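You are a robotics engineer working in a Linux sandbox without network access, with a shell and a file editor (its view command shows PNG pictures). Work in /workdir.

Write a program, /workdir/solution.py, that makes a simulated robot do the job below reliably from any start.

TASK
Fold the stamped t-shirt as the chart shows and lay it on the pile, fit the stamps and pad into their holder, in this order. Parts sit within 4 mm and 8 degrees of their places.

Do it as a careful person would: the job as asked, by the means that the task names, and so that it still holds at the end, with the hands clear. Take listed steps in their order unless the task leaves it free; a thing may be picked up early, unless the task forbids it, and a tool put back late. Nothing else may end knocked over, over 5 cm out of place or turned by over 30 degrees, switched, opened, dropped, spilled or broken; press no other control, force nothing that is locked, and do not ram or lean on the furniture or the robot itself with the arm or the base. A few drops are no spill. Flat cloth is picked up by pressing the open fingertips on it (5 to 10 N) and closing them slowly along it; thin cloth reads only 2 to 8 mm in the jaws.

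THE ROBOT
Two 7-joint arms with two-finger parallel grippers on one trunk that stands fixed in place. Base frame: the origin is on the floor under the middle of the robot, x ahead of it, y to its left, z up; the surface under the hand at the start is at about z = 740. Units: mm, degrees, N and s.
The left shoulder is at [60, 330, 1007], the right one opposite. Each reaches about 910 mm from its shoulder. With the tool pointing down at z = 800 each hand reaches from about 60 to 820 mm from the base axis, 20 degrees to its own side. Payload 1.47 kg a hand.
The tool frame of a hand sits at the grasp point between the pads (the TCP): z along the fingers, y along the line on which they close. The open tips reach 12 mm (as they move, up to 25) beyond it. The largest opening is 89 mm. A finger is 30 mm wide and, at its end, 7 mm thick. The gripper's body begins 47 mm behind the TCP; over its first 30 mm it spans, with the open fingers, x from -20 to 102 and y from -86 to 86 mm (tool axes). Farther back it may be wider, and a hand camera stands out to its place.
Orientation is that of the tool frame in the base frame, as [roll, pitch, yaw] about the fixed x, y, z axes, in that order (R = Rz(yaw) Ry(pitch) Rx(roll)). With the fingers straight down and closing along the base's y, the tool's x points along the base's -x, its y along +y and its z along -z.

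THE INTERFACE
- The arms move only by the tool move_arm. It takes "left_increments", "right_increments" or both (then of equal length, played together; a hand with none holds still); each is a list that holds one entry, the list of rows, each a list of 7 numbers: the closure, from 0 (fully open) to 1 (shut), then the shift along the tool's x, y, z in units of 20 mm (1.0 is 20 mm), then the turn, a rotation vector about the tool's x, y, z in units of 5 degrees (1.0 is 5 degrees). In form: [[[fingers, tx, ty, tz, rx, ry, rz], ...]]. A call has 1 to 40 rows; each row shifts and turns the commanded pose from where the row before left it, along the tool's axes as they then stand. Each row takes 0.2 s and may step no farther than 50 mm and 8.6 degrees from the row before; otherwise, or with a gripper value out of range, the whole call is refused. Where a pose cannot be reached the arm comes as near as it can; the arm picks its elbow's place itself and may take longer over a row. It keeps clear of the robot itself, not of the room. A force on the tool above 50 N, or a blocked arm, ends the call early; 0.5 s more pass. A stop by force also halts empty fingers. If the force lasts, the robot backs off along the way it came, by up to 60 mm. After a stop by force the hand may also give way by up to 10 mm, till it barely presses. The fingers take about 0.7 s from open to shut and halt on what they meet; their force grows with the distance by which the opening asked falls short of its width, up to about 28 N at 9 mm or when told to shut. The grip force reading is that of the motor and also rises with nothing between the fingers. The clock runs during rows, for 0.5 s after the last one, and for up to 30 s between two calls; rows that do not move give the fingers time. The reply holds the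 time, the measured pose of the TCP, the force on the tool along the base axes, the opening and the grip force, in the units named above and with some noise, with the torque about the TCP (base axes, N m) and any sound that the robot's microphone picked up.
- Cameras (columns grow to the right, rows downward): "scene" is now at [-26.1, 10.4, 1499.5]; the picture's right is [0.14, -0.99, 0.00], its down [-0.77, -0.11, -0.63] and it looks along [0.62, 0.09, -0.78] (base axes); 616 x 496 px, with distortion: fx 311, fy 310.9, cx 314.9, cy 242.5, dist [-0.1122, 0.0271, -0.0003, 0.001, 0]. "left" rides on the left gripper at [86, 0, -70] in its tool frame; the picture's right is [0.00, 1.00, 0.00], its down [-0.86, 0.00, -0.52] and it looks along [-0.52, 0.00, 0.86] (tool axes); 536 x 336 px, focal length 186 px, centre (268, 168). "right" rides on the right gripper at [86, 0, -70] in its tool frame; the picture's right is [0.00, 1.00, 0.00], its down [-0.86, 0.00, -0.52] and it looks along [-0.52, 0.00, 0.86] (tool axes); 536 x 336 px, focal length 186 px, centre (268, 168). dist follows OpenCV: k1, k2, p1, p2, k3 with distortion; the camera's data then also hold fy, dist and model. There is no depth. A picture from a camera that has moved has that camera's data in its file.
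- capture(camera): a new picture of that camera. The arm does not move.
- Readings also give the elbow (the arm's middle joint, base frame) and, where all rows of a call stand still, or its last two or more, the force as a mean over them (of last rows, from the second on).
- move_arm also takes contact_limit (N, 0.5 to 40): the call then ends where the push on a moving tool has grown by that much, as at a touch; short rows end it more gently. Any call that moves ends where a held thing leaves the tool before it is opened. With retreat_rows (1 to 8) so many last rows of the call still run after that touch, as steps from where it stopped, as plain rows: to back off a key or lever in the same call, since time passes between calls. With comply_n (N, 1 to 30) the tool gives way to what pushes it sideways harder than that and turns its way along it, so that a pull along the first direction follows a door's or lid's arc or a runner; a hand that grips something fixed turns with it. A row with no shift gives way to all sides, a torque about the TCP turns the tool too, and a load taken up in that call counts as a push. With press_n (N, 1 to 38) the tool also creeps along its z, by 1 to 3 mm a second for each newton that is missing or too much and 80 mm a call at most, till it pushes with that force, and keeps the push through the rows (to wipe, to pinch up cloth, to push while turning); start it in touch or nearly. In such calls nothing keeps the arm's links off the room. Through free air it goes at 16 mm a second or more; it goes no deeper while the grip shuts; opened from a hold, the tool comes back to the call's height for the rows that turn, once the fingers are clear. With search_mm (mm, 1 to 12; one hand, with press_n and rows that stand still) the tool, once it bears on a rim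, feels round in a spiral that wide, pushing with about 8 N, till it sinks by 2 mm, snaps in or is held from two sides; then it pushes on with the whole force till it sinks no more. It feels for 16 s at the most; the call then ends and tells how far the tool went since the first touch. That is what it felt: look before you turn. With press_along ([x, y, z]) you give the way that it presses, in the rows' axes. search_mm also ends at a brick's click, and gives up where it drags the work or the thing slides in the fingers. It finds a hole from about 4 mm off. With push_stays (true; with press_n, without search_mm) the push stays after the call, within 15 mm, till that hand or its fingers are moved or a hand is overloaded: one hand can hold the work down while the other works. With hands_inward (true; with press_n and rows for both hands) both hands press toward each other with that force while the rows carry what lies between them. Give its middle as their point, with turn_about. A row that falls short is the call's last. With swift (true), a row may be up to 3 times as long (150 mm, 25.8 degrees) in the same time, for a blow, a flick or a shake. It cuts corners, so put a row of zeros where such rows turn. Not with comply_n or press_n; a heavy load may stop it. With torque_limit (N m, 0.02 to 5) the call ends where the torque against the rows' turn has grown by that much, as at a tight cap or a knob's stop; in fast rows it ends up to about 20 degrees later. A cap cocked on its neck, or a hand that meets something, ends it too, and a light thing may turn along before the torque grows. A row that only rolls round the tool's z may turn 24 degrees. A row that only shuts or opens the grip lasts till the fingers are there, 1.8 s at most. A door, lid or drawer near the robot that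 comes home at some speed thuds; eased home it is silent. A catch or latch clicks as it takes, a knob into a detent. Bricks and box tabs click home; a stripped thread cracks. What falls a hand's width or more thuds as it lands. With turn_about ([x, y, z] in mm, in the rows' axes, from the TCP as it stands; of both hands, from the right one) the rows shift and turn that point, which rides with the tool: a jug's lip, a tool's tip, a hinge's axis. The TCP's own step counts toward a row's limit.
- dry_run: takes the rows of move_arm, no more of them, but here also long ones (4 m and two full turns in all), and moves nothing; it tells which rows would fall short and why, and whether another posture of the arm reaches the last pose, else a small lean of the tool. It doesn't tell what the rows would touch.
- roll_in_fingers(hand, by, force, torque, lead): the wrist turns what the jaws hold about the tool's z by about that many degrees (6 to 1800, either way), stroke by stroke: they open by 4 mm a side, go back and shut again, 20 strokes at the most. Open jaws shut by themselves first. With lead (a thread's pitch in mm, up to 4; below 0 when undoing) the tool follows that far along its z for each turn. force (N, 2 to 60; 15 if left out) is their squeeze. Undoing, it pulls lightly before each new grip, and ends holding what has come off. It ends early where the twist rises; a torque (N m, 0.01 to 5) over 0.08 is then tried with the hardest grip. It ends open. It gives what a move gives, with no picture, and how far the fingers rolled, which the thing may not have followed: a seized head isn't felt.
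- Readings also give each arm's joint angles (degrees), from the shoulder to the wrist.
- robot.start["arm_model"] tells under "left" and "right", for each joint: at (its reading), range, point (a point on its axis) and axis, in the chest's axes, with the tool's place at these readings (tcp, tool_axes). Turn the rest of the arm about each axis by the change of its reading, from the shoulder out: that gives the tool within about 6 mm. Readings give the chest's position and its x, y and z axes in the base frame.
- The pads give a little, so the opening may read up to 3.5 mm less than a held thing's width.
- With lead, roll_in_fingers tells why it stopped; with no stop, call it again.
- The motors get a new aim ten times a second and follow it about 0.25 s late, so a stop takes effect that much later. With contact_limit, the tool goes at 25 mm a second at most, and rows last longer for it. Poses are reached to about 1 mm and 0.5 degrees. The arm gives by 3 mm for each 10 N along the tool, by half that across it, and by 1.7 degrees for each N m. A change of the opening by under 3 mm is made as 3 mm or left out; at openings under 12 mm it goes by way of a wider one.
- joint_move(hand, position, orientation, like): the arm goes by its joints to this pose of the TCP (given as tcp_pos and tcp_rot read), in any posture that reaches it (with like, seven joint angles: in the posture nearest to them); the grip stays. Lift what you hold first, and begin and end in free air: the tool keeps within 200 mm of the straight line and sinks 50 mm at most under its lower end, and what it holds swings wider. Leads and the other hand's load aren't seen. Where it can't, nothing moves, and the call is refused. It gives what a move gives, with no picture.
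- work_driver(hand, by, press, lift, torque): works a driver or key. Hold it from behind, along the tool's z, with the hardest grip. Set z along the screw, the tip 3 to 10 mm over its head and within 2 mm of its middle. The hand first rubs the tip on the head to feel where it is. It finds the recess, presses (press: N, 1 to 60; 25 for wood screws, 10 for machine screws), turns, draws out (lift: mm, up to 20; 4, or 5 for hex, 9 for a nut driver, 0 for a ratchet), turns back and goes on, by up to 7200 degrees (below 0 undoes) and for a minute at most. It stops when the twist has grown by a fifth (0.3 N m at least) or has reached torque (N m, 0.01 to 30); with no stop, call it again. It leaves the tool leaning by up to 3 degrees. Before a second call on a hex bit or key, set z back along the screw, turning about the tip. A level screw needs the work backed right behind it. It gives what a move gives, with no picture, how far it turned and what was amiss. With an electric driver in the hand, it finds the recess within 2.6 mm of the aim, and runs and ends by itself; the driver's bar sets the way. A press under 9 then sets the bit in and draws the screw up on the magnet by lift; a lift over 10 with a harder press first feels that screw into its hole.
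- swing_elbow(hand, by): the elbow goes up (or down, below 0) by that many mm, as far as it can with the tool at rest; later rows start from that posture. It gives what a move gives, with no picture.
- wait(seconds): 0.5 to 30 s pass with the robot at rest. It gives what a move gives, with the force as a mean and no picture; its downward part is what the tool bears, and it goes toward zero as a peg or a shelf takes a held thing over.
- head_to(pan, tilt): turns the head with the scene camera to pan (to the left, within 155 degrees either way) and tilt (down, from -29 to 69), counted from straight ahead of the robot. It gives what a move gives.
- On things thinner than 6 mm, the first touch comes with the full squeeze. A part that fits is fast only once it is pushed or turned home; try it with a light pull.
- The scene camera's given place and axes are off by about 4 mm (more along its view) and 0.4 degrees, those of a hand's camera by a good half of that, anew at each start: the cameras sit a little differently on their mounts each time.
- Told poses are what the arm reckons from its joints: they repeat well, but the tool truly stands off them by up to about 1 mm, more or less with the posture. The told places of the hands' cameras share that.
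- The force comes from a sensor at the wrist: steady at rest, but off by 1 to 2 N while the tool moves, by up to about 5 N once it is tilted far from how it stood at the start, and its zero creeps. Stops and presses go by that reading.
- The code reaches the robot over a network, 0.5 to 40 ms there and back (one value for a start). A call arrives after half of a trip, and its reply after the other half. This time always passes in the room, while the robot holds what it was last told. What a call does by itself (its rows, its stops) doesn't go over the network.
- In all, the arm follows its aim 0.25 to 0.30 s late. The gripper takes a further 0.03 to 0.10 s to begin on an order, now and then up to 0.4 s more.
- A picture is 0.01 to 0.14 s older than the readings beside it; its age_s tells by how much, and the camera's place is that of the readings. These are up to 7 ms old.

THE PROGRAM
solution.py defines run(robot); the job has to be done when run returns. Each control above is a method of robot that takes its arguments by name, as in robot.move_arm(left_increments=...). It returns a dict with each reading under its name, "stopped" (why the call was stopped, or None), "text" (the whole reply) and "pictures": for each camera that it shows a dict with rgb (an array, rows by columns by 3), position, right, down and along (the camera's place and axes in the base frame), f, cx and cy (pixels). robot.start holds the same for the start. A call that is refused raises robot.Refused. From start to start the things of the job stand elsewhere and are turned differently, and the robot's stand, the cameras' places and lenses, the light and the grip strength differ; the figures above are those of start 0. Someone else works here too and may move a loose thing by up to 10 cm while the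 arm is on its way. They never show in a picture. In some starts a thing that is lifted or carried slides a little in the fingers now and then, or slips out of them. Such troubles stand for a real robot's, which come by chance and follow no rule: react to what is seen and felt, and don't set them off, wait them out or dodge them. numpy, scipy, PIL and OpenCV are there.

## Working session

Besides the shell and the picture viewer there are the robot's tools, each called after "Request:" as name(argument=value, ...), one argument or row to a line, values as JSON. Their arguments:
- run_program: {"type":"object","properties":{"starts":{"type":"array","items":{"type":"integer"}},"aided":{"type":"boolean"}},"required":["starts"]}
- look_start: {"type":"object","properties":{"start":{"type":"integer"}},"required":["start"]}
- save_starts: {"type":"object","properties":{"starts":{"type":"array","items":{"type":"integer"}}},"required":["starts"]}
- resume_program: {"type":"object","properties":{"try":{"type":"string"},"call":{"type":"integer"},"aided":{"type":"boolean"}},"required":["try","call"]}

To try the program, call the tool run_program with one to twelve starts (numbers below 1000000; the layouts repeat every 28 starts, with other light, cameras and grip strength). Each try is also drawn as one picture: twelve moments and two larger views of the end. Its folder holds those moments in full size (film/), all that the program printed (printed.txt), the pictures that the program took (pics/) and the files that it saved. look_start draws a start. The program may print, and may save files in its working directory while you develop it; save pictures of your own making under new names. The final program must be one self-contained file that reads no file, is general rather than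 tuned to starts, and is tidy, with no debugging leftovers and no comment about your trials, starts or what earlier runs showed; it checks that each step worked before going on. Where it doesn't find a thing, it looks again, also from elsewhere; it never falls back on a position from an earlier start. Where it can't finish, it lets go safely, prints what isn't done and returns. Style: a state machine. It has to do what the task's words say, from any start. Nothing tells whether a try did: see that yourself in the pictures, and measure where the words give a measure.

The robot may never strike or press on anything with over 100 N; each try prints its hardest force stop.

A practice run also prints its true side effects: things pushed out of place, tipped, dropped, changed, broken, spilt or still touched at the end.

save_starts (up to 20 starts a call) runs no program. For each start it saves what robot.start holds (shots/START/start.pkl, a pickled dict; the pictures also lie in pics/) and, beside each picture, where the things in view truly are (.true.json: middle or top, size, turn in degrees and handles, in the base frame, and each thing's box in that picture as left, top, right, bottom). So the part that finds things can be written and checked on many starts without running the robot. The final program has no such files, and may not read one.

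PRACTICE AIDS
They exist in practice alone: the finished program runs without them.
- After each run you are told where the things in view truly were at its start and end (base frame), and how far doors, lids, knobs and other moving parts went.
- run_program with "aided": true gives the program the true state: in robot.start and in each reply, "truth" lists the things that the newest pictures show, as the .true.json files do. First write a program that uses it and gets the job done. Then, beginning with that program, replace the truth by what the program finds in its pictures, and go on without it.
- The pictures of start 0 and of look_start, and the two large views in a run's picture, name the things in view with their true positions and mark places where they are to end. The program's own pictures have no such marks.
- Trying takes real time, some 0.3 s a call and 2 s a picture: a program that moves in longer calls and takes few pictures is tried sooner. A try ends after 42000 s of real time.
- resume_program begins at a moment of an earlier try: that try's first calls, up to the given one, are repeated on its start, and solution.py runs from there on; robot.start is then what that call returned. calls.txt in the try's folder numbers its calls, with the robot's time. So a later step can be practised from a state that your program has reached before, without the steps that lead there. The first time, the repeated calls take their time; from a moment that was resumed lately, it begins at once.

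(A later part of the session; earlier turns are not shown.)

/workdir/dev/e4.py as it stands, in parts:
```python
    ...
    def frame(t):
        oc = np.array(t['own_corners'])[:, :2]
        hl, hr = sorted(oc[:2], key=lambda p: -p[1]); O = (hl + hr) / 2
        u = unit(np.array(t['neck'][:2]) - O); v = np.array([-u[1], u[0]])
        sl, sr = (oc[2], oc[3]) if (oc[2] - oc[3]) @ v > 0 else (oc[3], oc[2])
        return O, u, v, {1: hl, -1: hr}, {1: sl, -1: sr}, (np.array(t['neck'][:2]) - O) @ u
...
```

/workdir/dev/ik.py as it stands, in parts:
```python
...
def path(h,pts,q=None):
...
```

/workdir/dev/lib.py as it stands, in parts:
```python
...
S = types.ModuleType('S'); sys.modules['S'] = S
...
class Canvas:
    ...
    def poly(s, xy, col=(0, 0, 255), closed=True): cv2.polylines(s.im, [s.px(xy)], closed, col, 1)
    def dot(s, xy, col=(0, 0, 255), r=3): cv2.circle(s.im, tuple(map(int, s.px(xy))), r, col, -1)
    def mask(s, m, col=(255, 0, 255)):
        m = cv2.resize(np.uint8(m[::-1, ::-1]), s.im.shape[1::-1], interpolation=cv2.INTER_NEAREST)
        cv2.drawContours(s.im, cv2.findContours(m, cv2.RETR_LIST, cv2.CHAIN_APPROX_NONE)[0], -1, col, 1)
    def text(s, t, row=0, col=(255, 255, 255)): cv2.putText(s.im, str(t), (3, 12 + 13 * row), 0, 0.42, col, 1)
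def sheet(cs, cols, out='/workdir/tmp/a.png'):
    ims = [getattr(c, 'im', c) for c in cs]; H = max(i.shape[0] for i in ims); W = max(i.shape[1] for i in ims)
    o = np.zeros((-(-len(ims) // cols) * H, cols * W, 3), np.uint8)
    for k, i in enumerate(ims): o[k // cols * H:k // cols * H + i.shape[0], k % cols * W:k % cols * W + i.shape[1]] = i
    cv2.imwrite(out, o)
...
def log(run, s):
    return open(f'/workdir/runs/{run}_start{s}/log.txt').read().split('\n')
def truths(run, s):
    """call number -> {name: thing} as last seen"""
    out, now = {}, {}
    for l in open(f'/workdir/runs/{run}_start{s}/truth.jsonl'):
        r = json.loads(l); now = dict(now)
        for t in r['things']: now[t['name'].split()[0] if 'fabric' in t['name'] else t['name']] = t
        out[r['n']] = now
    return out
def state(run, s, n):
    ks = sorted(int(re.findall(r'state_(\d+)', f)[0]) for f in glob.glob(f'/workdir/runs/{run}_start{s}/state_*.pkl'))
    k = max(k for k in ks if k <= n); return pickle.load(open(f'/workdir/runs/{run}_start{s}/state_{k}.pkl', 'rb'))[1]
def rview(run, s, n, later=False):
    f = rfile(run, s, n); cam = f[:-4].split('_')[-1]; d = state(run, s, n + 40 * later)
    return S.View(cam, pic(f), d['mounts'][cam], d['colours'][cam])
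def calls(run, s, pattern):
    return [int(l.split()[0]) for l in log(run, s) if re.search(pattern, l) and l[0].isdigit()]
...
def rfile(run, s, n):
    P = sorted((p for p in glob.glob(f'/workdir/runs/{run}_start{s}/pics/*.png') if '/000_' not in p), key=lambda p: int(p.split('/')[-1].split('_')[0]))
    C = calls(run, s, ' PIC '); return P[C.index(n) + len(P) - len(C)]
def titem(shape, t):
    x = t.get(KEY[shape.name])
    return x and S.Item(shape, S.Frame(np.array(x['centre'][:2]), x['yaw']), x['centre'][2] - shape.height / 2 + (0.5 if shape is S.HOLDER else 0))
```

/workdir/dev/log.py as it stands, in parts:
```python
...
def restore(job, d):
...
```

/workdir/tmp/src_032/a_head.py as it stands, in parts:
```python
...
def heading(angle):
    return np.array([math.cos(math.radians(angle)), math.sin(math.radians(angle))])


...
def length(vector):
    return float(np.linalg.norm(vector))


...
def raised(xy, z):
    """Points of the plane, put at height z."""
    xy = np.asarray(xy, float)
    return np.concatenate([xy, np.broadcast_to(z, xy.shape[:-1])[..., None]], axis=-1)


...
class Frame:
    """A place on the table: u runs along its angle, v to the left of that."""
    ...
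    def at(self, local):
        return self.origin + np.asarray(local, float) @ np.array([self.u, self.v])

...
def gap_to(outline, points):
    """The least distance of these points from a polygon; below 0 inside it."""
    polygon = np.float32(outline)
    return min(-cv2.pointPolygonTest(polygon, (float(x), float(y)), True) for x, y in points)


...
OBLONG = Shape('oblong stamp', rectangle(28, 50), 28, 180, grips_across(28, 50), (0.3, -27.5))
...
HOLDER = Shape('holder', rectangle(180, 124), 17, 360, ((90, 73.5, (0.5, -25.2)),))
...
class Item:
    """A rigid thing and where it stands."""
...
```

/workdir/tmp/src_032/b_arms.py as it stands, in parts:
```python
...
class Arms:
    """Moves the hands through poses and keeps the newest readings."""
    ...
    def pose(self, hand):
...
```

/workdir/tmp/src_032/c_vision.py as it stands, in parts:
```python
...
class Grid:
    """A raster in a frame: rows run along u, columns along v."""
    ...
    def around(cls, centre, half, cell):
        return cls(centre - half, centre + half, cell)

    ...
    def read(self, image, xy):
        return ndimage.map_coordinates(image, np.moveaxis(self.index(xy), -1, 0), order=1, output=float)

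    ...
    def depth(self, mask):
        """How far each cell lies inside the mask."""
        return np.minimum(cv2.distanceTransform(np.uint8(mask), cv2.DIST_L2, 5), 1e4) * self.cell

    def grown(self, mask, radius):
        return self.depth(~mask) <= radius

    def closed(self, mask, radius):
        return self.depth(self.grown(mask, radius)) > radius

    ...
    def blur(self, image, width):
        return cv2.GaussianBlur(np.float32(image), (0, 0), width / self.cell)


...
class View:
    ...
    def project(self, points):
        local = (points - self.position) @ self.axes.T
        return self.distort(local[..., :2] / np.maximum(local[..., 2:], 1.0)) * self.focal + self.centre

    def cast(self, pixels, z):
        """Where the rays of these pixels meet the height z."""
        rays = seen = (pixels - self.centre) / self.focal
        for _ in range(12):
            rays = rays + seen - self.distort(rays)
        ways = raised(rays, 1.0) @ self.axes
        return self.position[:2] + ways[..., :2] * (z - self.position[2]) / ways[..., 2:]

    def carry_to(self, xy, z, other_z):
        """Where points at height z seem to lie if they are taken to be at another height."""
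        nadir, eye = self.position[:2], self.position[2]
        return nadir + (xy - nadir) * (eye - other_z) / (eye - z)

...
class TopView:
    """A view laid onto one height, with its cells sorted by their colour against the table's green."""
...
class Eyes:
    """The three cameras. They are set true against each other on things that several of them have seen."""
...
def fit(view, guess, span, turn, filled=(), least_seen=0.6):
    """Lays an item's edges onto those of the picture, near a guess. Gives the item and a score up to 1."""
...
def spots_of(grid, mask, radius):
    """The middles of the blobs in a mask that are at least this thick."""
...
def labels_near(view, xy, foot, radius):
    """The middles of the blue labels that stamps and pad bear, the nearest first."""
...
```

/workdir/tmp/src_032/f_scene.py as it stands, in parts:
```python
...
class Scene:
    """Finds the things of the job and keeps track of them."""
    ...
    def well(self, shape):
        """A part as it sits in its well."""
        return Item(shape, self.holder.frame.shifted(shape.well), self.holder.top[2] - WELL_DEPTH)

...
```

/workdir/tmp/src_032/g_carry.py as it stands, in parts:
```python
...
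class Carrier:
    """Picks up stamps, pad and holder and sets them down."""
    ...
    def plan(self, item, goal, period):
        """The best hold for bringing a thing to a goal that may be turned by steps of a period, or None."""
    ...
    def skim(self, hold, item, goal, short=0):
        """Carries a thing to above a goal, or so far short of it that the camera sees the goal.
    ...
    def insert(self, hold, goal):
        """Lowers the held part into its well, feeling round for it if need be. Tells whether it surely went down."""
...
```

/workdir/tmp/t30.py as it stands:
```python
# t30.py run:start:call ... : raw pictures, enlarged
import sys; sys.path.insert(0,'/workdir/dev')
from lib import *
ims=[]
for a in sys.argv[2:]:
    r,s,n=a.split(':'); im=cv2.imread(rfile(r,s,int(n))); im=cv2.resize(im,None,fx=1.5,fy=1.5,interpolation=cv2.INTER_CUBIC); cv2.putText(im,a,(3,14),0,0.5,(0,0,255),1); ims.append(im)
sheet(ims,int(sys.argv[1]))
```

View /workdir/tmp/a.png

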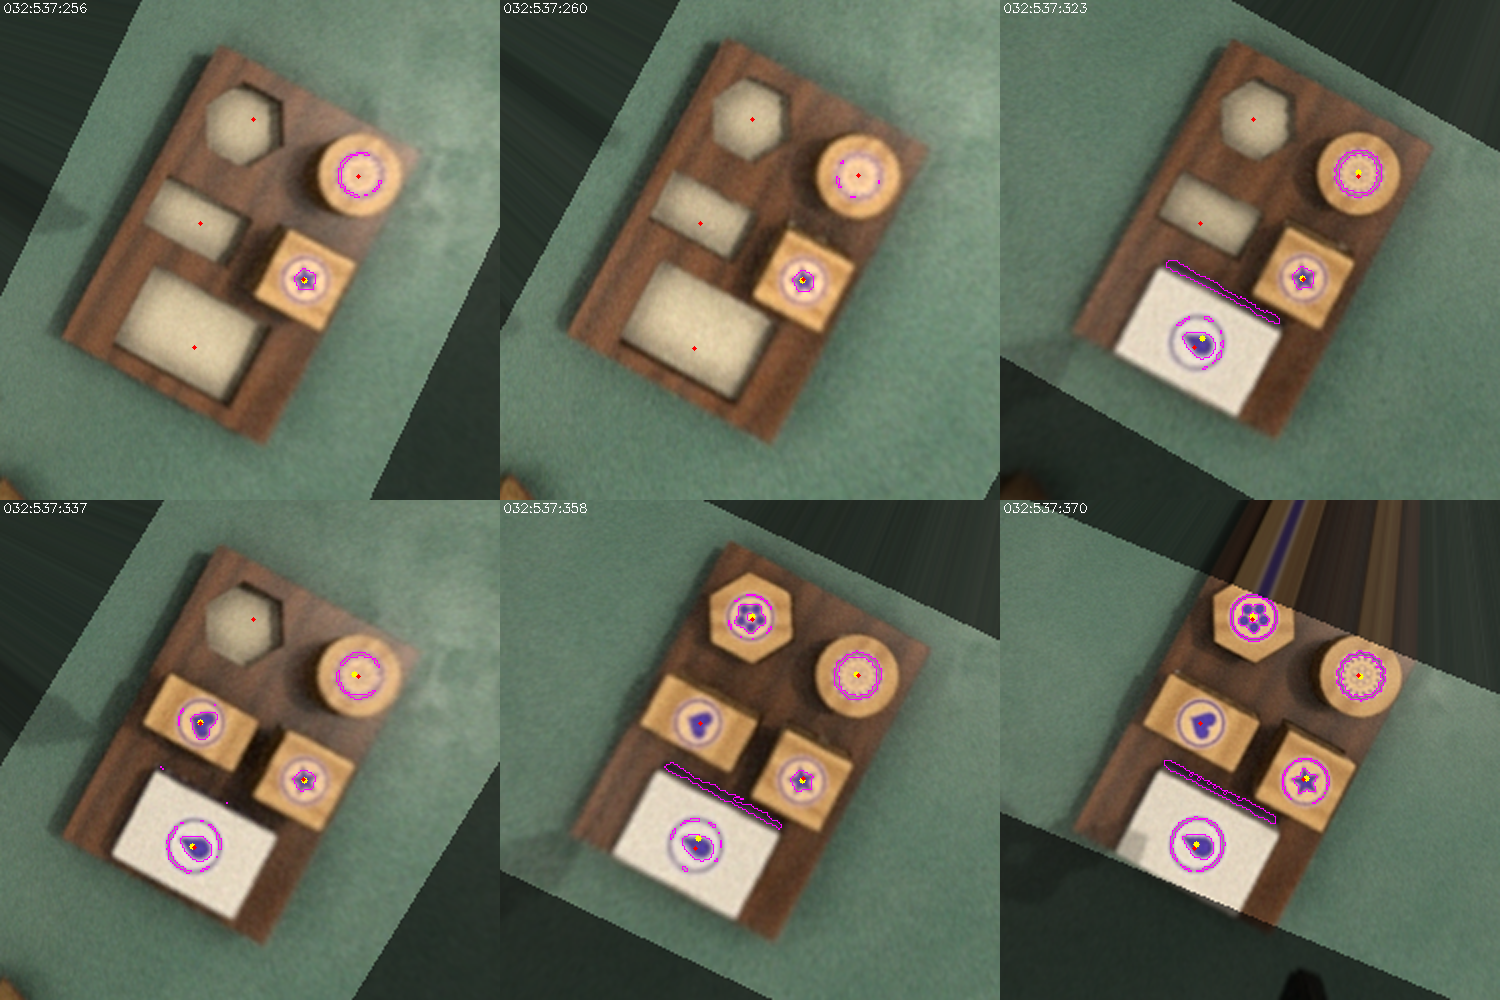

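```bash
cd /workdir && grep "^==" runs/032_start550/log.txt | tr '\n' ';' | cut -c1-1800; echo; grep -n "survey (\|\.\. plan\|\.\. sight \|name_part\|TROUBLE\|\.\. lower\|feel_seat (" runs/032_start550/log.txt | cut -c1-230 | head -120
```

```text
== SURVEY call 0 t 0;== CLEAR call 67 t 91;== CLEAR call 125 t 163;== CLEAR call 148 t 194;== CLEAR call 165 t 222;== CLEAR call 179 t 246;== CLEAR call 191 t 263;== OPEN_OUT call 191 t 263;== FLATTEN call 210 t 313;== OPEN_OUT call 213 t 320;== FLATTEN call 229 t 355;== FLATTEN call 239 t 379;== FOLD_SIDES call 241 t 383;== FOLD_SIDES call 247 t 398;== FOLD_SIDES call 255 t 416;== FOLD_HEM call 258 t 422;== FETCH_PILE call 267 t 446;== FETCH_PILE call 275 t 468;== STACK call 277 t 469;== INSPECT call 290 t 496;== RETURN_PILE call 293 t 501;== RETURN_PILE call 299 t 515;== RETURN_PILE call 306 t 533;== RETURN_PILE call 313 t 549;== RETURN_PILE call 319 t 562;== RETURN_HOLDER call 321 t 564;== RETURN_HOLDER call 334 t 584;== FIT call 334 t 584;== FIT call 348 t 605;== FIT call 362 t 626;== FIT call 376 t 645;== FIT call 390 t 666;== FIT call 447 t 725;== FIT call 460 t 741;== FIT call 492 t 778;== FIT call 505 t 794;== FIT call 518 t 812;== FIT call 531 t 828;== FIT call 544 t 844;== FIT call 592 t 894;== FIT call 635 t 947;== FIT call 677 t 997;== END t 1002.0 real 7382;

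20:  .. name_part square(495.6,124.5,-4.2)
25:  .. name_part ink(411.8,293.8,35.3)
28:  .. name_part hexagon(408.6,102.9,-7.4)
31:  .. name_part round(365.5,392.2,-30.3)
73:  .. survey ([296, 548, 461, -60], 'holder(682.6,263.5,255.2)', 'pile(527.7,-560.0,29.7)', ['square(495.6,124.5,-4.2)', 'ink(411.8,293.8,35.3)', 'hexagon(408.6,102.9,-7.4)', 'round(365.5,392.2,-30.3)'])
125:  .. plan ('holder(682.6,263.5,255.2)', 'holder(676.0,296.0,180.0)', 'left', 90, 0)
128:  .. sight holder(683.2,263.6,255.3)
132:!! TROUBLE stopped in row 1 (left hand): the held thing left the tool; the commanded pose is now the measured one
148:  .. name_part oblong(435.1,207.8,47.3)
149:  .. plan ('square(495.6,124.5,-4.2)', 'square(500.0,248.0,-4.2)', 'left', 180.0, 0)
152:  .. sight square(496.1,124.4,-4.1)
159:  .. lower -0.6
164:  .. sight square(501.1,248.3,-4.4)
166:  .. plan ('hexagon(408.6,102.9,-7.4)', 'hexagon(340.0,248.0,-7.4)', 'right', 180.0, 0)
174:  .. sight hexagon(407.6,103.8,-7.3)
181:  .. lower -0.1
186:  .. sight hexagon(340.5,249.1,-7.1)
188:  .. plan ('oblong(435.1,207.8,47.3)', 'oblong(484.0,328.0,47.3)', 'left', 0.0, 0)
193:  .. sight oblong(433.9,208.5,47.3)
200:  .. lower 0.3
205:  .. sight oblong(485.7,326.5,47.4)
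207:  .. plan ('holder(652.7,290.6,254.3)', 'holder(660.0,296.0,180.0)', 'left', 90, 0)
210:  .. sight holder(652.9,290.7,254.3)
217:  .. lower 0.7
222:  .. sight holder(662.1,294.8,180.0)
401:  .. plan ('holder(662.1,294.8,180.0)', 'holder(683.2,263.6,255.3)', 'left', 90, 0)
405:  .. sight holder(662.3,295.3,180.0)
412:  .. lower 0.4
417:  .. sight holder(684.3,261.7,255.3)
422:  .. plan ('ink(411.8,293.8,35.3)', 'ink(669.3,207.3,435.3)', 'left', 270.0, 0)
425:  .. sight ink(411.8,295.0,35.5)
434:  .. lower 0.7
440:  .. plan ('round(365.5,392.2,-30.3)', 'round(728.8,309.9,315.4)', 'left', 0.0, 0)
443:  .. sight round(365.4,393.1,-30.3)
452:  .. lower -0.8
458:  .. plan ('square(501.1,248.3,-4.4)', 'square(714.3,253.6,345.4)', 'left', 180.0, 0)
461:  .. sight square(500.7,248.3,-4.4)
470:  .. lower 0.1
476:  .. plan ('hexagon(340.5,249.1,-7.1)', 'hexagon(671.6,324.7,375.3)', 'left', 60.0, 0)
479:  .. sight hexagon(341.3,248.1,-7.8)
488:  .. lower -0.2
494:  .. plan ('oblong(485.7,326.5,47.4)', 'oblong(658.4,268.4,435.4)', 'left', 0.0, 0)
497:  .. sight oblong(485.2,326.7,47.3)
506:  .. lower 20.5
510:  .. lower 20.5
514:  .. lower 20.2
518:  .. lower 20.2
522:  .. lower 20.2
526:  .. lower 20.2
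530:  .. lower 20.1
534:  .. lower 19.8
538:  .. lower 19.8
542:  .. lower 19.9
546:  .. lower 19.8
550:  .. lower 19.6
554:  .. lower 19.6
558:  .. lower 19.6
563:!! TROUBLE the oblong stamp is not where it was
571:  .. name_part oblong(655.8,267.3,75.3)
577:  .. feel_seat ('oblong stamp', False, np.float64(757.4))
578:  .. plan ('oblong(655.8,267.3,75.3)', 'oblong(680.4,260.1,434.3)', 'left', 90.0, 0)
581:!! TROUBLE the oblong stamp is not where it was
608:  .. name_part oblong(656.3,269.5,74.7)
614:  .. feel_seat ('oblong stamp', False, np.float64(757.1))
615:  .. plan ('oblong(656.3,269.5,74.7)', 'oblong(682.0,258.9,435.0)', 'left', 0.0, 0)
618:!! TROUBLE the oblong stamp is not where it was
626:  .. name_part oblong(655.9,267.3,75.3)
632:  .. feel_seat ('oblong stamp', False, np.float64(757.5))
633:  .. plan ('oblong(655.9,267.3,75.3)', 'oblong(681.6,259.5,435.1)', 'left', 0.0, 0)
636:!! TROUBLE the oblong stamp is not where it was
644:  .. name_part oblong(656.1,266.9,75.4)
650:  .. feel_seat ('oblong stamp', False, np.float64(757.4))
651:  .. plan ('oblong(656.1,266.9,75.4)', 'oblong(681.8,259.2,435.1)', 'left', 0.0, 0)
654:!! TROUBLE the oblong stamp is not where it was
662:  .. name_part oblong(656.1,267.0,75.2)
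668:  .. feel_seat ('oblong stamp', False, np.float64(757.1))
669:  .. plan ('oblong(656.1,267.0,75.2)', 'oblong(681.8,259.3,435.1)', 'left', 0.0, 0)
672:!! TROUBLE the oblong stamp is not where it was
680:  .. name_part oblong(656.1,266.9,75.3)
686:  .. feel_seat ('oblong stamp', False, np.float64(757.2))
687:  .. plan ('oblong(656.1,266.9,75.3)', 'oblong(682.3,259.6,435.1)', 'left', 90.0, 0)
690:!! TROUBLE the oblong stamp is not where it was
```

```bash
cd /workdir && sed -n '420,423p;436,441p;454,459p;472,477p;490,506p;556,582p' runs/032_start550/log.txt | cut -c1-150 | grep -v "travel<" | grep "PIC\|plan"; python3 - <<'E'
import sys; sys.path.insert(0,'/workdir/dev')
from lib import *
for n in (334,348,362,376,390,447,460,492,505,518): print(n, state('032',550,n)['holder'], state('032',550,n)['fitted'])
E
```

```text
336 close_view<sight_holder<check_wells<fit PIC left
  .. plan ('ink(411.8,293.8,35.3)', 'ink(669.3,207.3,435.3)', 'left', 270.0, 0)
350 close_view<sight_holder<check_wells<fit PIC left
  .. plan ('round(365.5,392.2,-30.3)', 'round(728.8,309.9,315.4)', 'left', 0.0, 0)
364 close_view<sight_holder<check_wells<fit PIC left
  .. plan ('square(501.1,248.3,-4.4)', 'square(714.3,253.6,345.4)', 'left', 180.0, 0)
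378 close_view<sight_holder<check_wells<fit PIC left
  .. plan ('hexagon(340.5,249.1,-7.1)', 'hexagon(671.6,324.7,375.3)', 'left', 60.0, 0)
392 close_view<sight_holder<check_wells<fit PIC left
  .. plan ('oblong(485.7,326.5,47.4)', 'oblong(658.4,268.4,435.4)', 'left', 0.0, 0)
394 sight<approach<carry<bring PIC left
399 insert<carry<bring<fit PIC left
445 sight<carry<bring<fit PIC left
449 close_view<labels_about<likely_spots<find_parts PIC left
451 close_view<find_parts<find_lost<fit PIC left
453 close_view<sight_holder<check_wells<fit PIC left
  .. plan ('oblong(655.8,267.3,75.3)', 'oblong(680.4,260.1,434.3)', 'left', 90.0, 0)
458 sight<approach<carry<bring PIC left
334 ('holder', array([684.28489547, 261.68846889]), np.float64(255.30106794912675), 740.0) []
348 ('holder', array([684.06371372, 261.87372892]), np.float64(255.05770124100073), 740.0) ['ink pad']
362 ('holder', array([683.16699158, 262.20260132]), np.float64(255.02325890755836), 740.0) ['ink pad', 'round stamp']
376 ('holder', array([683.99591817, 261.79780125]), np.float64(255.5535679794274), 740.0) ['ink pad', 'square stamp', 'round stamp']
390 ('holder', array([683.81640977, 261.38010063]), np.float64(255.55896295304262), 740.0) ['ink pad', 'hexagon stamp', 'square stamp', 'round stamp']
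447 ('holder', array([685.08994643, 261.68585908]), np.float64(255.35057646445665), 740.0) ['ink pad', 'hexagon stamp', 'square stamp', 'round stamp']
460 ('holder', array([706.98362215, 252.97943991]), np.float64(254.2642951021611), 740.0) ['ink pad', 'hexagon stamp', 'square stamp', 'round stamp']
492 ('holder', array([708.66835122, 252.0927404 ]), np.float64(254.96149590790623), 740.0) ['ink pad', 'hexagon stamp', 'square stamp', 'round stamp']
505 ('holder', array([708.28773466, 252.67368146]), np.float64(255.06301753055067), 740.0) ['ink pad', 'hexagon stamp', 'square stamp', 'round stamp']
518 ('holder', array([708.48805917, 252.36792301]), np.float64(255.06301753055067), 740.0) ['ink pad', 'hexagon stamp', 'square stamp', 'round stamp']
```

```bash
cd /workdir && python3 tmp/t30.py 2 032:550:378 032:550:392 032:550:399 032:550:445 032:550:453 032:550:458
```

```text
(no output)
```

View /workdir/tmp/a.png

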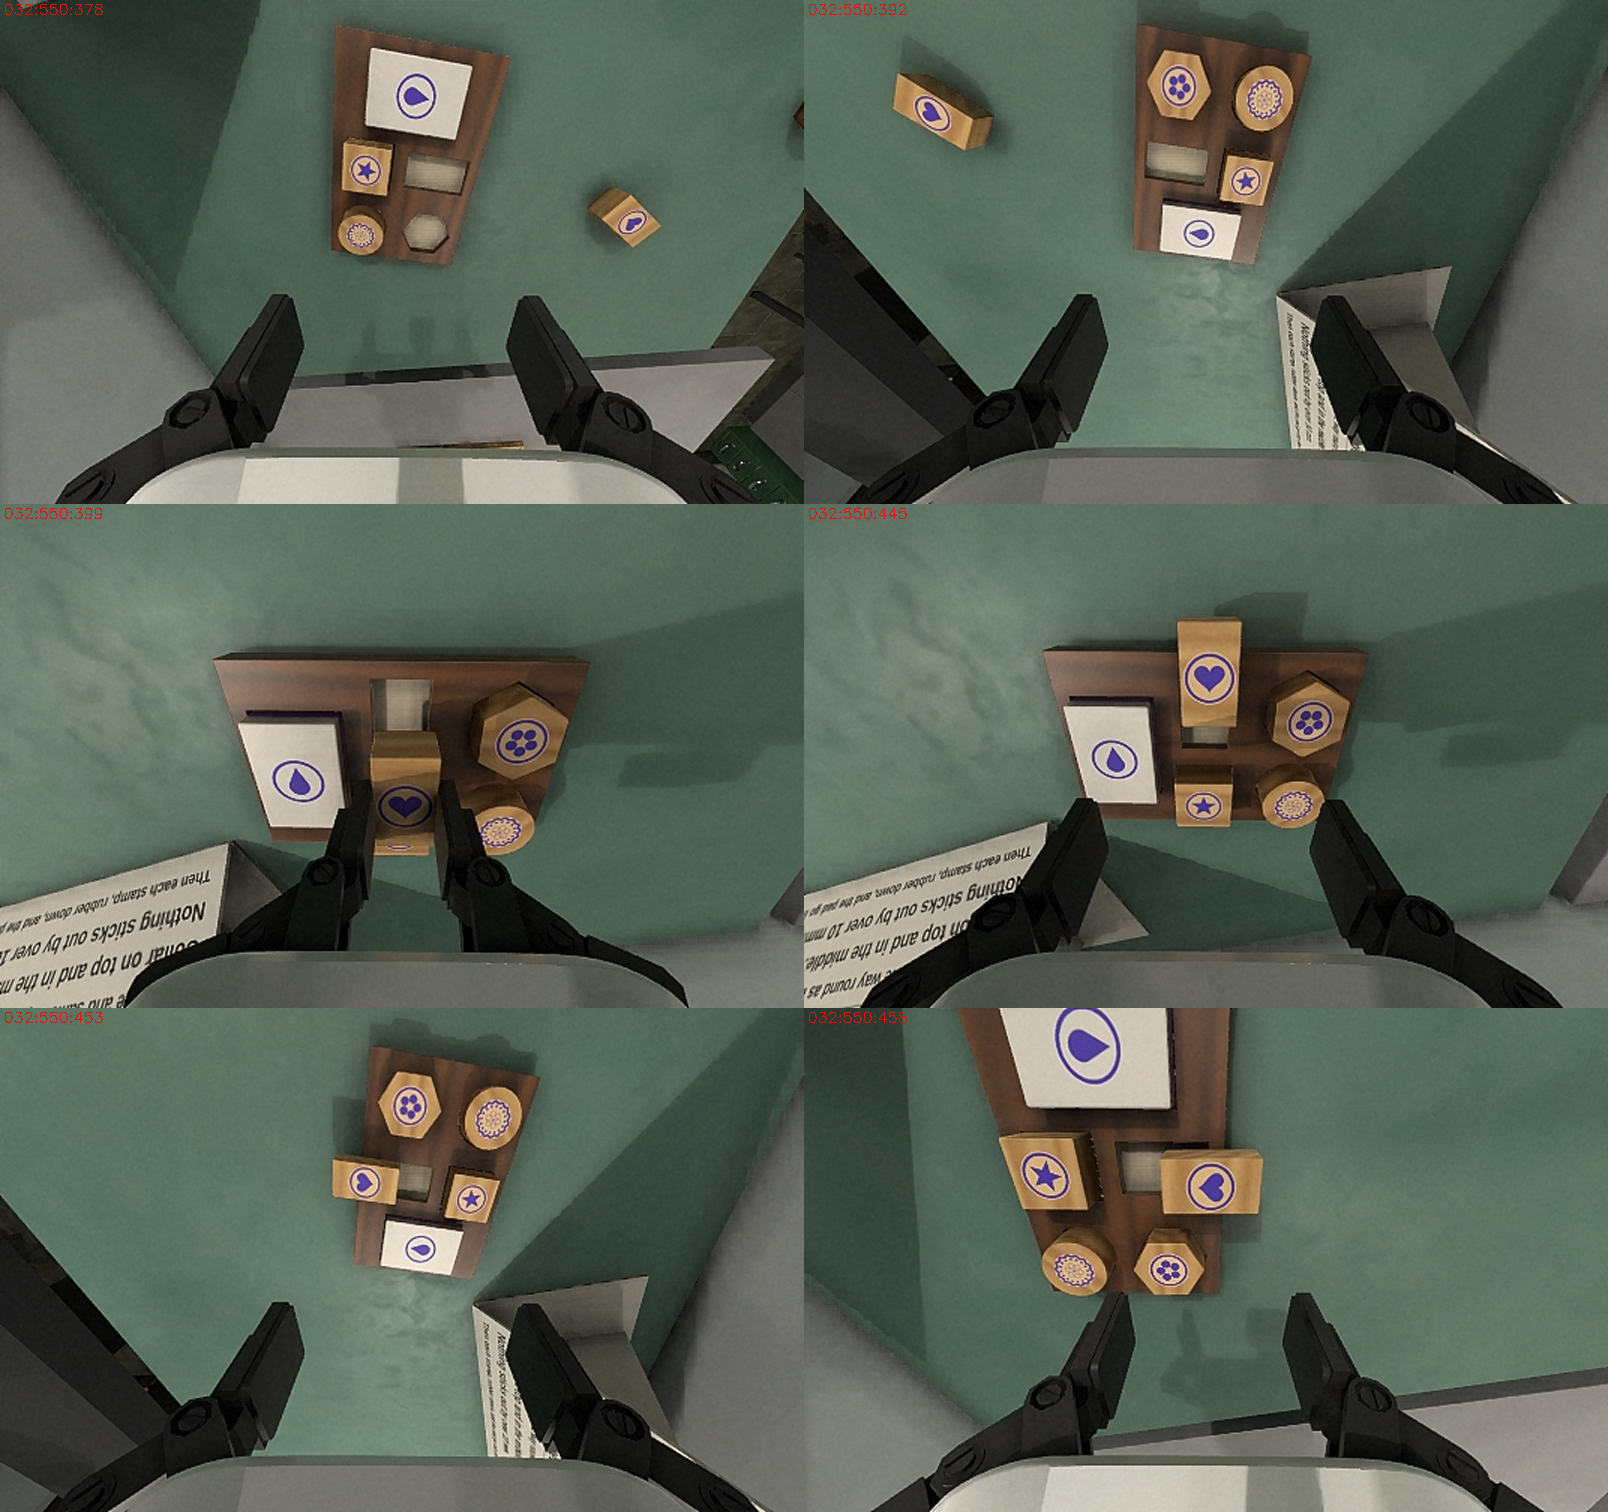

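```bash
cd /workdir && sed -n '495,510p' runs/032_start550/log.txt | cut -c1-170; cat > tmp/t44.py <<'E'
import sys; sys.path.insert(0,'/workdir/dev')
from lib import *
cs=[]; H=S.Frame(np.array([683.8,261.4]),255.5)
for n in (392,399,445,458):
    v=rview('032',550,n); g=S.Grid.around(H.origin,150,1.0); c=Canvas(v,g,757,2); c.poly(H.at(S.HOLDER.outline)); c.text(n); cs.append(c)
    for span in (4,12,30):
        h,sc=S.fit(v,S.Item(S.HOLDER,H),span,2 if span<5 else 6,{S.SQUARE,S.ROUND,S.HEXAGON,S.PAD},0.2); print(n,span,h.frame.origin.round(1),round(h.frame.angle,1),round(sc,2))
v=rview('032',550,458); print(S.labels_near(v,np.array([655.8,267.3]),757.4,20))
top=S.TopView(v,g,783); c=Canvas(v,g,783,2); c.mask(top.cloth); cs.append(c)
sheet(cs,3)
E
python3 tmp/t44.py
```

```text
393 travel<approach<carry<bring 6 t670 R6455 l[519, 295, 834] j[7, -2, 144] o46.5 F[0, 0, 0] 
394 sight<approach<carry<bring PIC left
  .. sight oblong(485.2,326.7,47.3)
395 carry<bring<fit 4 t672 R6461 l[484, 327, 796] j[5, -1, 138] o46.5 F[0, 0, 0] 
396 carry<bring<fit 1 t674 R6464 l[486, 327, 775] j[4, -2, 139] o46.5 F[1, 1, 0] 
397 grip<carry<bring<fit 1 t675 R6468 l[486, 327, 775] j[4, -2, 140] o28.0 F[0, 0, 0] 
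398 skim<carry<bring<fit 10 t677 R6479 l[702, 257, 820] j[1, -1, 172] o28.0 F[-1, 0, 0] 
399 insert<carry<bring<fit PIC left
400 skim<insert<carry<bring 4 t679 R6488 l[659, 269, 820] j[1, -1, 172] o28.0 F[0, 0, 0] 
401 lower<insert<carry<bring 2 t680 R6492 l[657, 268, 804] j[1, -1, 172] o28.0 F[0, 0, 0] 
402 lower<insert<carry<bring 7 t681 R6497 l[659, 268, 804] j[1, 0, 172] o28.0 F[0, 0, 0] STOP stopped in row 3 (left hand): the force on the tool changed by as much as wa
  .. lower 20.5
403 insert<carry<bring<fit 1 t682 R6501 l[659, 268, 806] j[1, 0, 172] o28.0 F[0, 0, -1] 
404 lower<insert<carry<bring 2 t683 R6504 l[656, 268, 806] j[1, 0, 172] o28.0 F[0, 0, 0] 
405 lower<insert<carry<bring 8 t684 R6509 l[657, 268, 804] j[1, 0, 171] o28.0 F[0, 0, 0] STOP stopped in row 3 (left hand): the force on the tool changed by as much as wa
  .. lower 20.5
392 4 [685.1 261.7] 255.4 0.58
392 12 [685.1 261.7] 255.4 0.58
392 30 [685.1 261.6] 255.3 0.58
399 4 [679.1 259.7] 255.2 0.22
399 12 [679.  259.7] 255.2 0.22
399 30 [707.5 252.1] 255.1 0.42
445 4 [679.1 259.8] 255.0 0.27
445 12 [680.6 259.5] 254.2 0.27
445 30 [708.  251.9] 255.0 0.48
458 4 [686.1 259.6] 252.4 0.26
458 12 [692.4 256.1] 250.0 0.26
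458 30 [708.2 251.4] 255.1 0.51
[]
```

View /workdir/tmp/a.png

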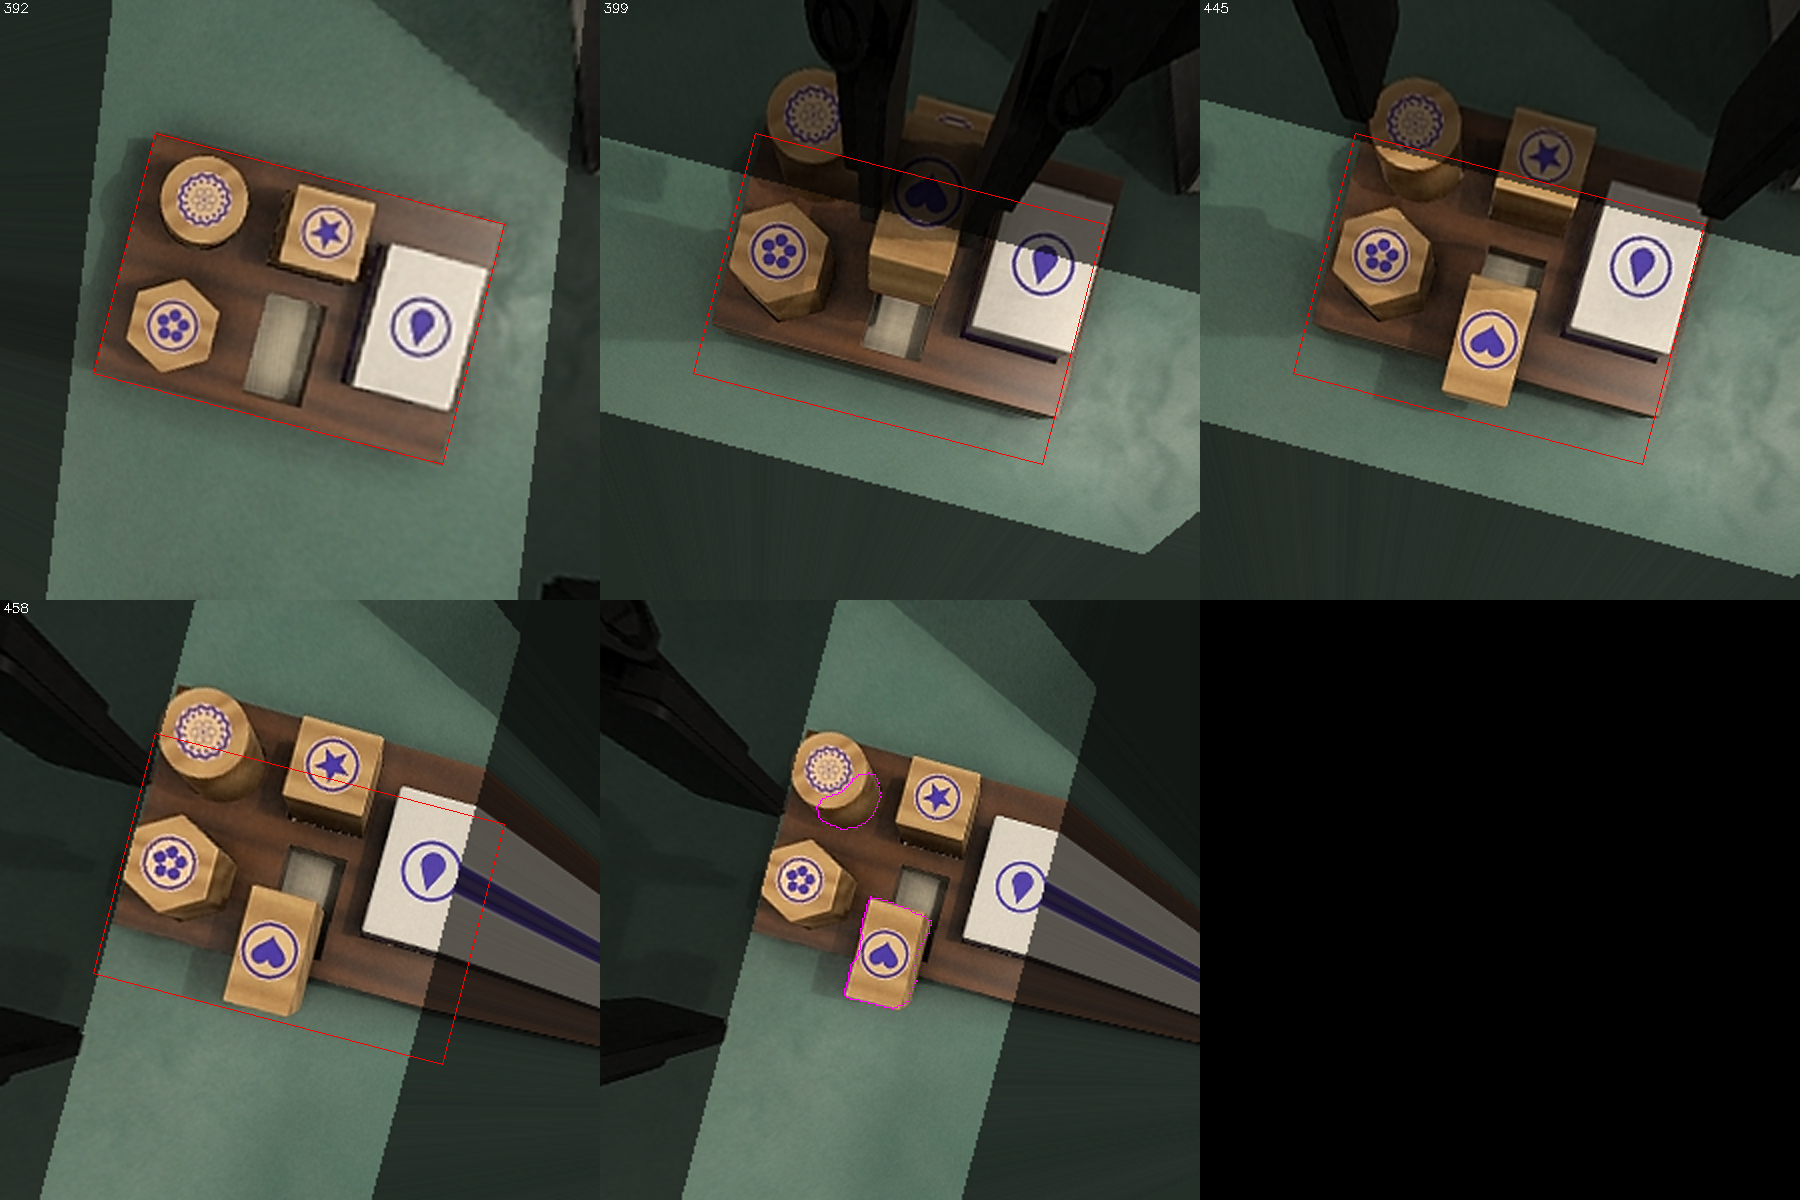

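```bash
cd /workdir && grep -n "^398\|^ *398" runs/032_start550/calls.txt | cut -c1-900; ls runs/032_start550/film; cat > tmp/t45.py <<'E'
import sys; sys.path.insert(0,'/workdir/dev')
from lib import *
exec(open('/workdir/dev/log.py').read().split('def watched')[0], S.__dict__)
class R:
    class Refused(Exception): pass
d=state('032',550,390)
arms=S.Arms.__new__(S.Arms); eyes=S.Eyes.__new__(S.Eyes); sc=S.Scene(arms,eyes)
job=types.SimpleNamespace(arms=arms,eyes=eyes,scene=sc,folder=types.SimpleNamespace())
S.restore(job,d)
car=S.Carrier(arms,eyes,sc); item=sc.parts[S.OBLONG]; hold,goal=car.plan(item,sc.well(S.OBLONG),180)
p0=hold.pose(item,0); arms.pose=lambda h:p0; arms.opening=lambda h:28
def move(ways,**k):
    for p in ways['left']: print(p.point.round(), round(p.yaw), 'bottom', round(p.point[2]-p0.point[2]), 'gap to holder', round(S.gap_to(sc.holder.outline,S.Frame(p.point[:2],p.yaw+90).at(S.OBLONG.outline))))
arms.move=move
car.skim(hold,item,hold.pose(goal),45)
print(sc.parts[S.SQUARE].frame)
E
python3 tmp/t45.py
```

```text
398:398 677.2 s move_arm
00_0s.png
01_46s.png
02_95s.png
03_171s.png
04_269s.png
05_358s.png
06_446s.png
07_519s.png
08_643s.png
09_830s.png
10_945s.png
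11_1002s.png
[486. 326. 760.] 137 bottom 9 gap to holder 117
[512. 319. 760.] 143 bottom 9 gap to holder 91
[537. 310. 760.] 149 bottom 9 gap to holder 64
[563. 301. 760.] 154 bottom 9 gap to holder 38
[588. 290. 777.] 160 bottom 26 gap to holder 11
[614. 279. 777.] 166 bottom 26 gap to holder -15
Frame(origin=array([713.71226658, 253.16500809]), angle=np.float64(255.55896295304262))
```

```bash
cd /workdir && sed -i 's/^p0=hold.pose(item,0)/hold=S.Hold("left",0.0,28,(0,0),0); goal=S.replace(goal,frame=S.Frame(np.array([658.4,268.4]),435.4))\np0=S.replace(hold.pose(item,0),yaw=317.3)/' tmp/t45.py && python3 tmp/t45.py; grep -i "side effect\|pushed\|moved" runs/032_start550/*.txt | head -5 | cut -c1-300
```

```text
[486. 326. 760.] 317 bottom 9 gap to holder 117
[510. 321. 760.] 320 bottom 9 gap to holder 93
[534. 315. 760.] 324 bottom 9 gap to holder 68
[559. 308. 760.] 327 bottom 9 gap to holder 43
[583. 301. 777.] 330 bottom 26 gap to holder 18
[607. 294. 796.] 333 bottom 45 gap to holder -7
[631. 285. 796.] 336 bottom 45 gap to holder -32
[655. 276. 796.] 339 bottom 45 gap to holder -56
[678. 267. 796.] 342 bottom 45 gap to holder -45
[702. 257. 796.] 345 bottom 45 gap to holder -56
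Frame(origin=array([713.71226658, 253.16500809]), angle=np.float64(255.55896295304262))
```

```bash
cd /workdir && python3 - <<'E'
import sys; sys.path.insert(0,'/workdir/dev')
from lib import *
ims=[]
for s,n in ((550,399),(537,330)):
    im=cv2.imread(rfile('032',s,n))[110:290,180:360]; ims.append(cv2.resize(im,None,fx=3.5,fy=3.5,interpolation=cv2.INTER_CUBIC))
sheet(ims,2)
E
grep -h "\.\. lower" runs/03[12]_start*/log.txt | awk '{print int($3+0.5)}' | sort -n | uniq -c | tr '\n' ';'
```

```text
      1 -1;    164 0;     59 1;      3 2;      1 4;      2 5;      5 6;     10 7;      7 8;     23 9;     16 10;      2 11;     12 20;      2 21;
```

View /workdir/tmp/a.png

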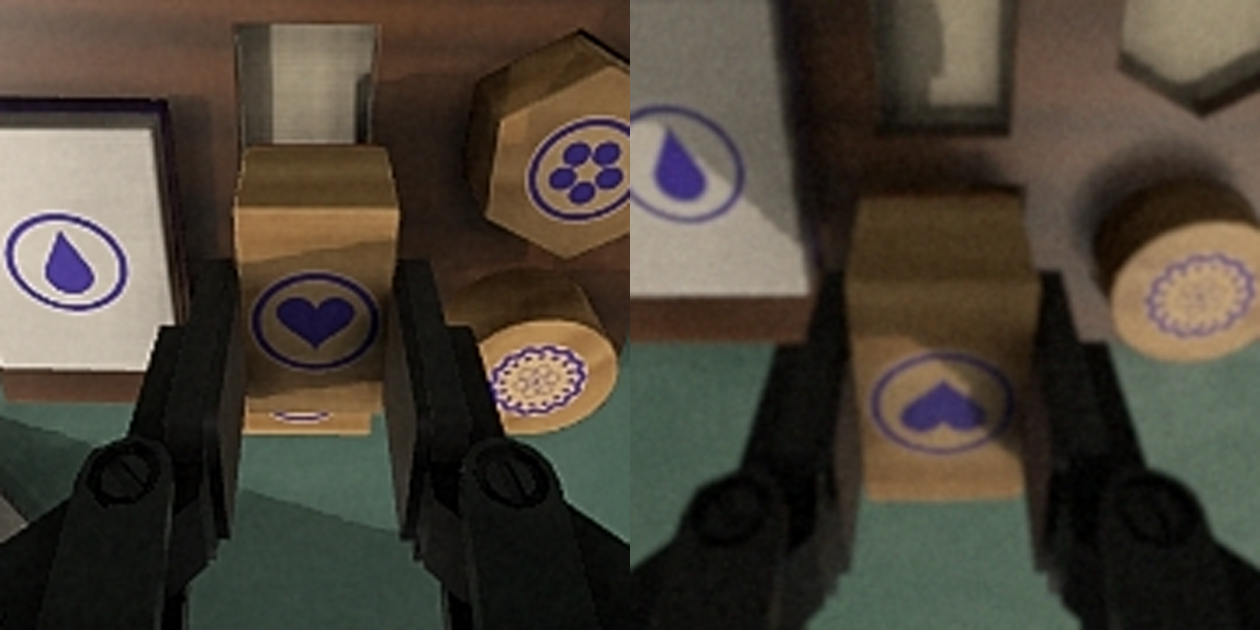

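```bash
cd /workdir
nproc; cat > tmp/t46.py <<'E'
# label finder regression on aided runs
import sys; sys.path.insert(0,'/workdir/dev')
from lib import *
from multiprocessing import Pool
from scipy import ndimage
def new(view, xy, foot, radius, lo=-0.05, hat=0.15):
    grid = S.Grid.around(xy, radius + 30, 1.0)
    top = S.TopView(view, grid, foot + 26)
    inky = top.blue - 0.45 * np.abs(top.red - 0.4)
    faint = (inky > lo) & (inky - ndimage.grey_opening(inky, 13) > hat)
    shirt = grid.grown(grid.depth(top.cloth) > 30, 45) & top.cloth
    ink = top.seen & (top.light > 0.25) & ((inky > 0.07) | faint) & ~shirt
    labels = ndimage.binary_fill_holes(grid.grown(ink, 6))
    return sorted((spot for spot in S.spots_of(grid, labels, 6) if S.length(spot - xy) < radius), key=lambda spot: S.length(spot - xy))
def old(view, xy, foot, radius):
    grid = S.Grid.around(xy, radius + 15, 1.0)
    top = S.TopView(view, grid, foot + 26)
    ink = top.seen & (top.light > 0.25) & (top.blue - 0.45 * np.abs(top.red - 0.4) > 0.07) & ~top.cloth
    labels = ndimage.binary_fill_holes(grid.grown(ink, 6))
    return sorted((spot for spot in S.spots_of(grid, labels, 6) if S.length(spot - xy) < radius), key=lambda spot: S.length(spot - xy))
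def ring(view, xy, foot, radius, thr=0.33):
    grid = S.Grid.around(xy, radius + 30, 1.0)
    top = S.TopView(view, grid, foot + 26)
    inky = top.blue - 0.45 * np.abs(top.red - 0.4)
    shirt = grid.grown(grid.depth(top.cloth) > 30, 45) & top.cloth
    ink = np.clip((inky - ndimage.grey_opening(inky, 15)) / 0.15, 0, 1) * (top.seen & (top.light > 0.25) & (inky > -0.12) & ~shirt)
    ink = ndimage.maximum_filter(grid.blur(ink, 0.8), 4)
    shifts = [np.round(12.5 * S.heading(a)).astype(int) for a in range(0, 360, 20)]
    score = grid.blur(np.sort([np.roll(ink, s, (0, 1)) for s in shifts], axis=0)[:9].mean(axis=0), 1.5)
    spots = []
    while score.max() > thr and len(spots) < 12:
        spots.append(grid.xy[np.unravel_index(score.argmax(), score.shape)]); score[np.linalg.norm(grid.xy - spots[-1], axis=-1) < 30] = 0
    return sorted((s for s in spots if S.length(s - xy) < radius), key=lambda spot: S.length(spot - xy))
M = {'old': old, 'new': new, 'ring': ring}
def one(a):
    run, s = a; out = []
    try: T = truths(run, s)
    except Exception: return out
    for n in calls(run, s, r'(labels_about|check_wells|find_parts<|sight<).* PIC (left|right)')[::2]:
        v = rview(run, s, n, True); t = T[max(k for k in T if k <= n)]
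        items = [i for i in (titem(p, t) for p in S.PARTS) if i]
        c = v.cast(np.array([268., 110.]), 766.)
        vis = []
        for i in items:
            px = v.project(S.raised(i.frame.origin + 17 * np.array([[1, 0], [0, 1], [-1, 0], [0, -1]]), i.top[2]))
            if (px > 2).all() and (px < [533, 188]).all() and S.length(i.top - v.position) < 350 and S.length(i.frame.origin - c) < 150: vis.append(i)
        for k, f in M.items():
            L = f(v, c, 743, 165); P = [v.carry_to(i.frame.origin, i.top[2], 769) for i in items]
            for i in vis:
                p = v.carry_to(i.frame.origin, i.top[2], 769); e = min([S.length(l - p) for l in L], default=99); out.append((k, 'hit', e, run, s, n, i.shape.name))
            out += [(k, 'false', 0, run, s, n, l.round()) for l in L if all(S.length(l - p) > 15 for p in P)]
    return out
if __name__ == '__main__':
    jobs = [(r, int(f.split('start')[-1])) for r in ('022', '023', '024') for f in glob.glob(f'/workdir/runs/{r}_start*')]
    with Pool(4) as p: R = sum(p.map(one, jobs), [])
    pickle.dump(R, open('/workdir/tmp/t46.pkl', 'wb'))
    for k in M:
        e = np.array([r[2] for r in R if r[0] == k and r[1] == 'hit'])
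        print(k, len(e), 'miss', (e > 8).sum(), '>4', (e > 4).sum(), 'median', np.median(e).round(2), 'false', sum(r[0] == k and r[1] == 'false' for r in R))
        print('   ', [r[3:] for r in R if r[0] == k and r[1] == 'hit' and r[2] > 8][:8])
E
time python3 tmp/t46.py 2>&1 | tail -12 | cut -c1-400
```

```text
2
old 980 miss 3 >4 56 median 1.24 false 202
    [('023', 446, 126, 'round stamp'), ('023', 446, 192, 'round stamp'), ('024', 467, 57, 'oblong stamp')]
new 980 miss 3 >4 52 median 1.24 false 265
    [('023', 422, 314, 'square stamp'), ('023', 446, 126, 'round stamp'), ('023', 446, 192, 'round stamp')]
ring 980 miss 19 >4 56 median 1.43 false 268
    [('022', 416, 104, 'ink pad'), ('022', 416, 144, 'oblong stamp'), ('022', 416, 144, 'ink pad'), ('022', 416, 169, 'hexagon stamp'), ('022', 416, 368, 'hexagon stamp'), ('022', 416, 431, 'hexagon stamp'), ('022', 413, 245, 'hexagon stamp'), ('022', 413, 259, 'hexagon stamp')]
real	0m47.631s
user	1m26.129s
sys	0m4.175s
```

```bash
cd /workdir && cat > tmp/t47.py <<'E'
import sys; sys.path.insert(0,'/workdir/dev'); sys.path.insert(0,'/workdir/tmp')
from lib import *
import t46
cs=[]
for a in sys.argv[1:]:
    r,s,n=a.split(':'); n=int(n); v=rview(r,s,n,True); c0=v.cast(np.array([268.,110.]),766.); g=S.Grid.around(c0,170,1.0); c=Canvas(v,g,769,1.4)
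    for l in t46.new(v,c0,743,165): c.dot(l,(0,255,255),4)
    for l in t46.old(v,c0,743,165): c.dot(l,(0,0,255),2)
    c.text(a); cs.append(c)
sheet(cs,4)
E
python3 tmp/t47.py 023:446:126 023:422:314 032:537:256 032:537:260 032:537:358 032:537:370 032:550:458 032:550:445
```

```text
(no output)
```

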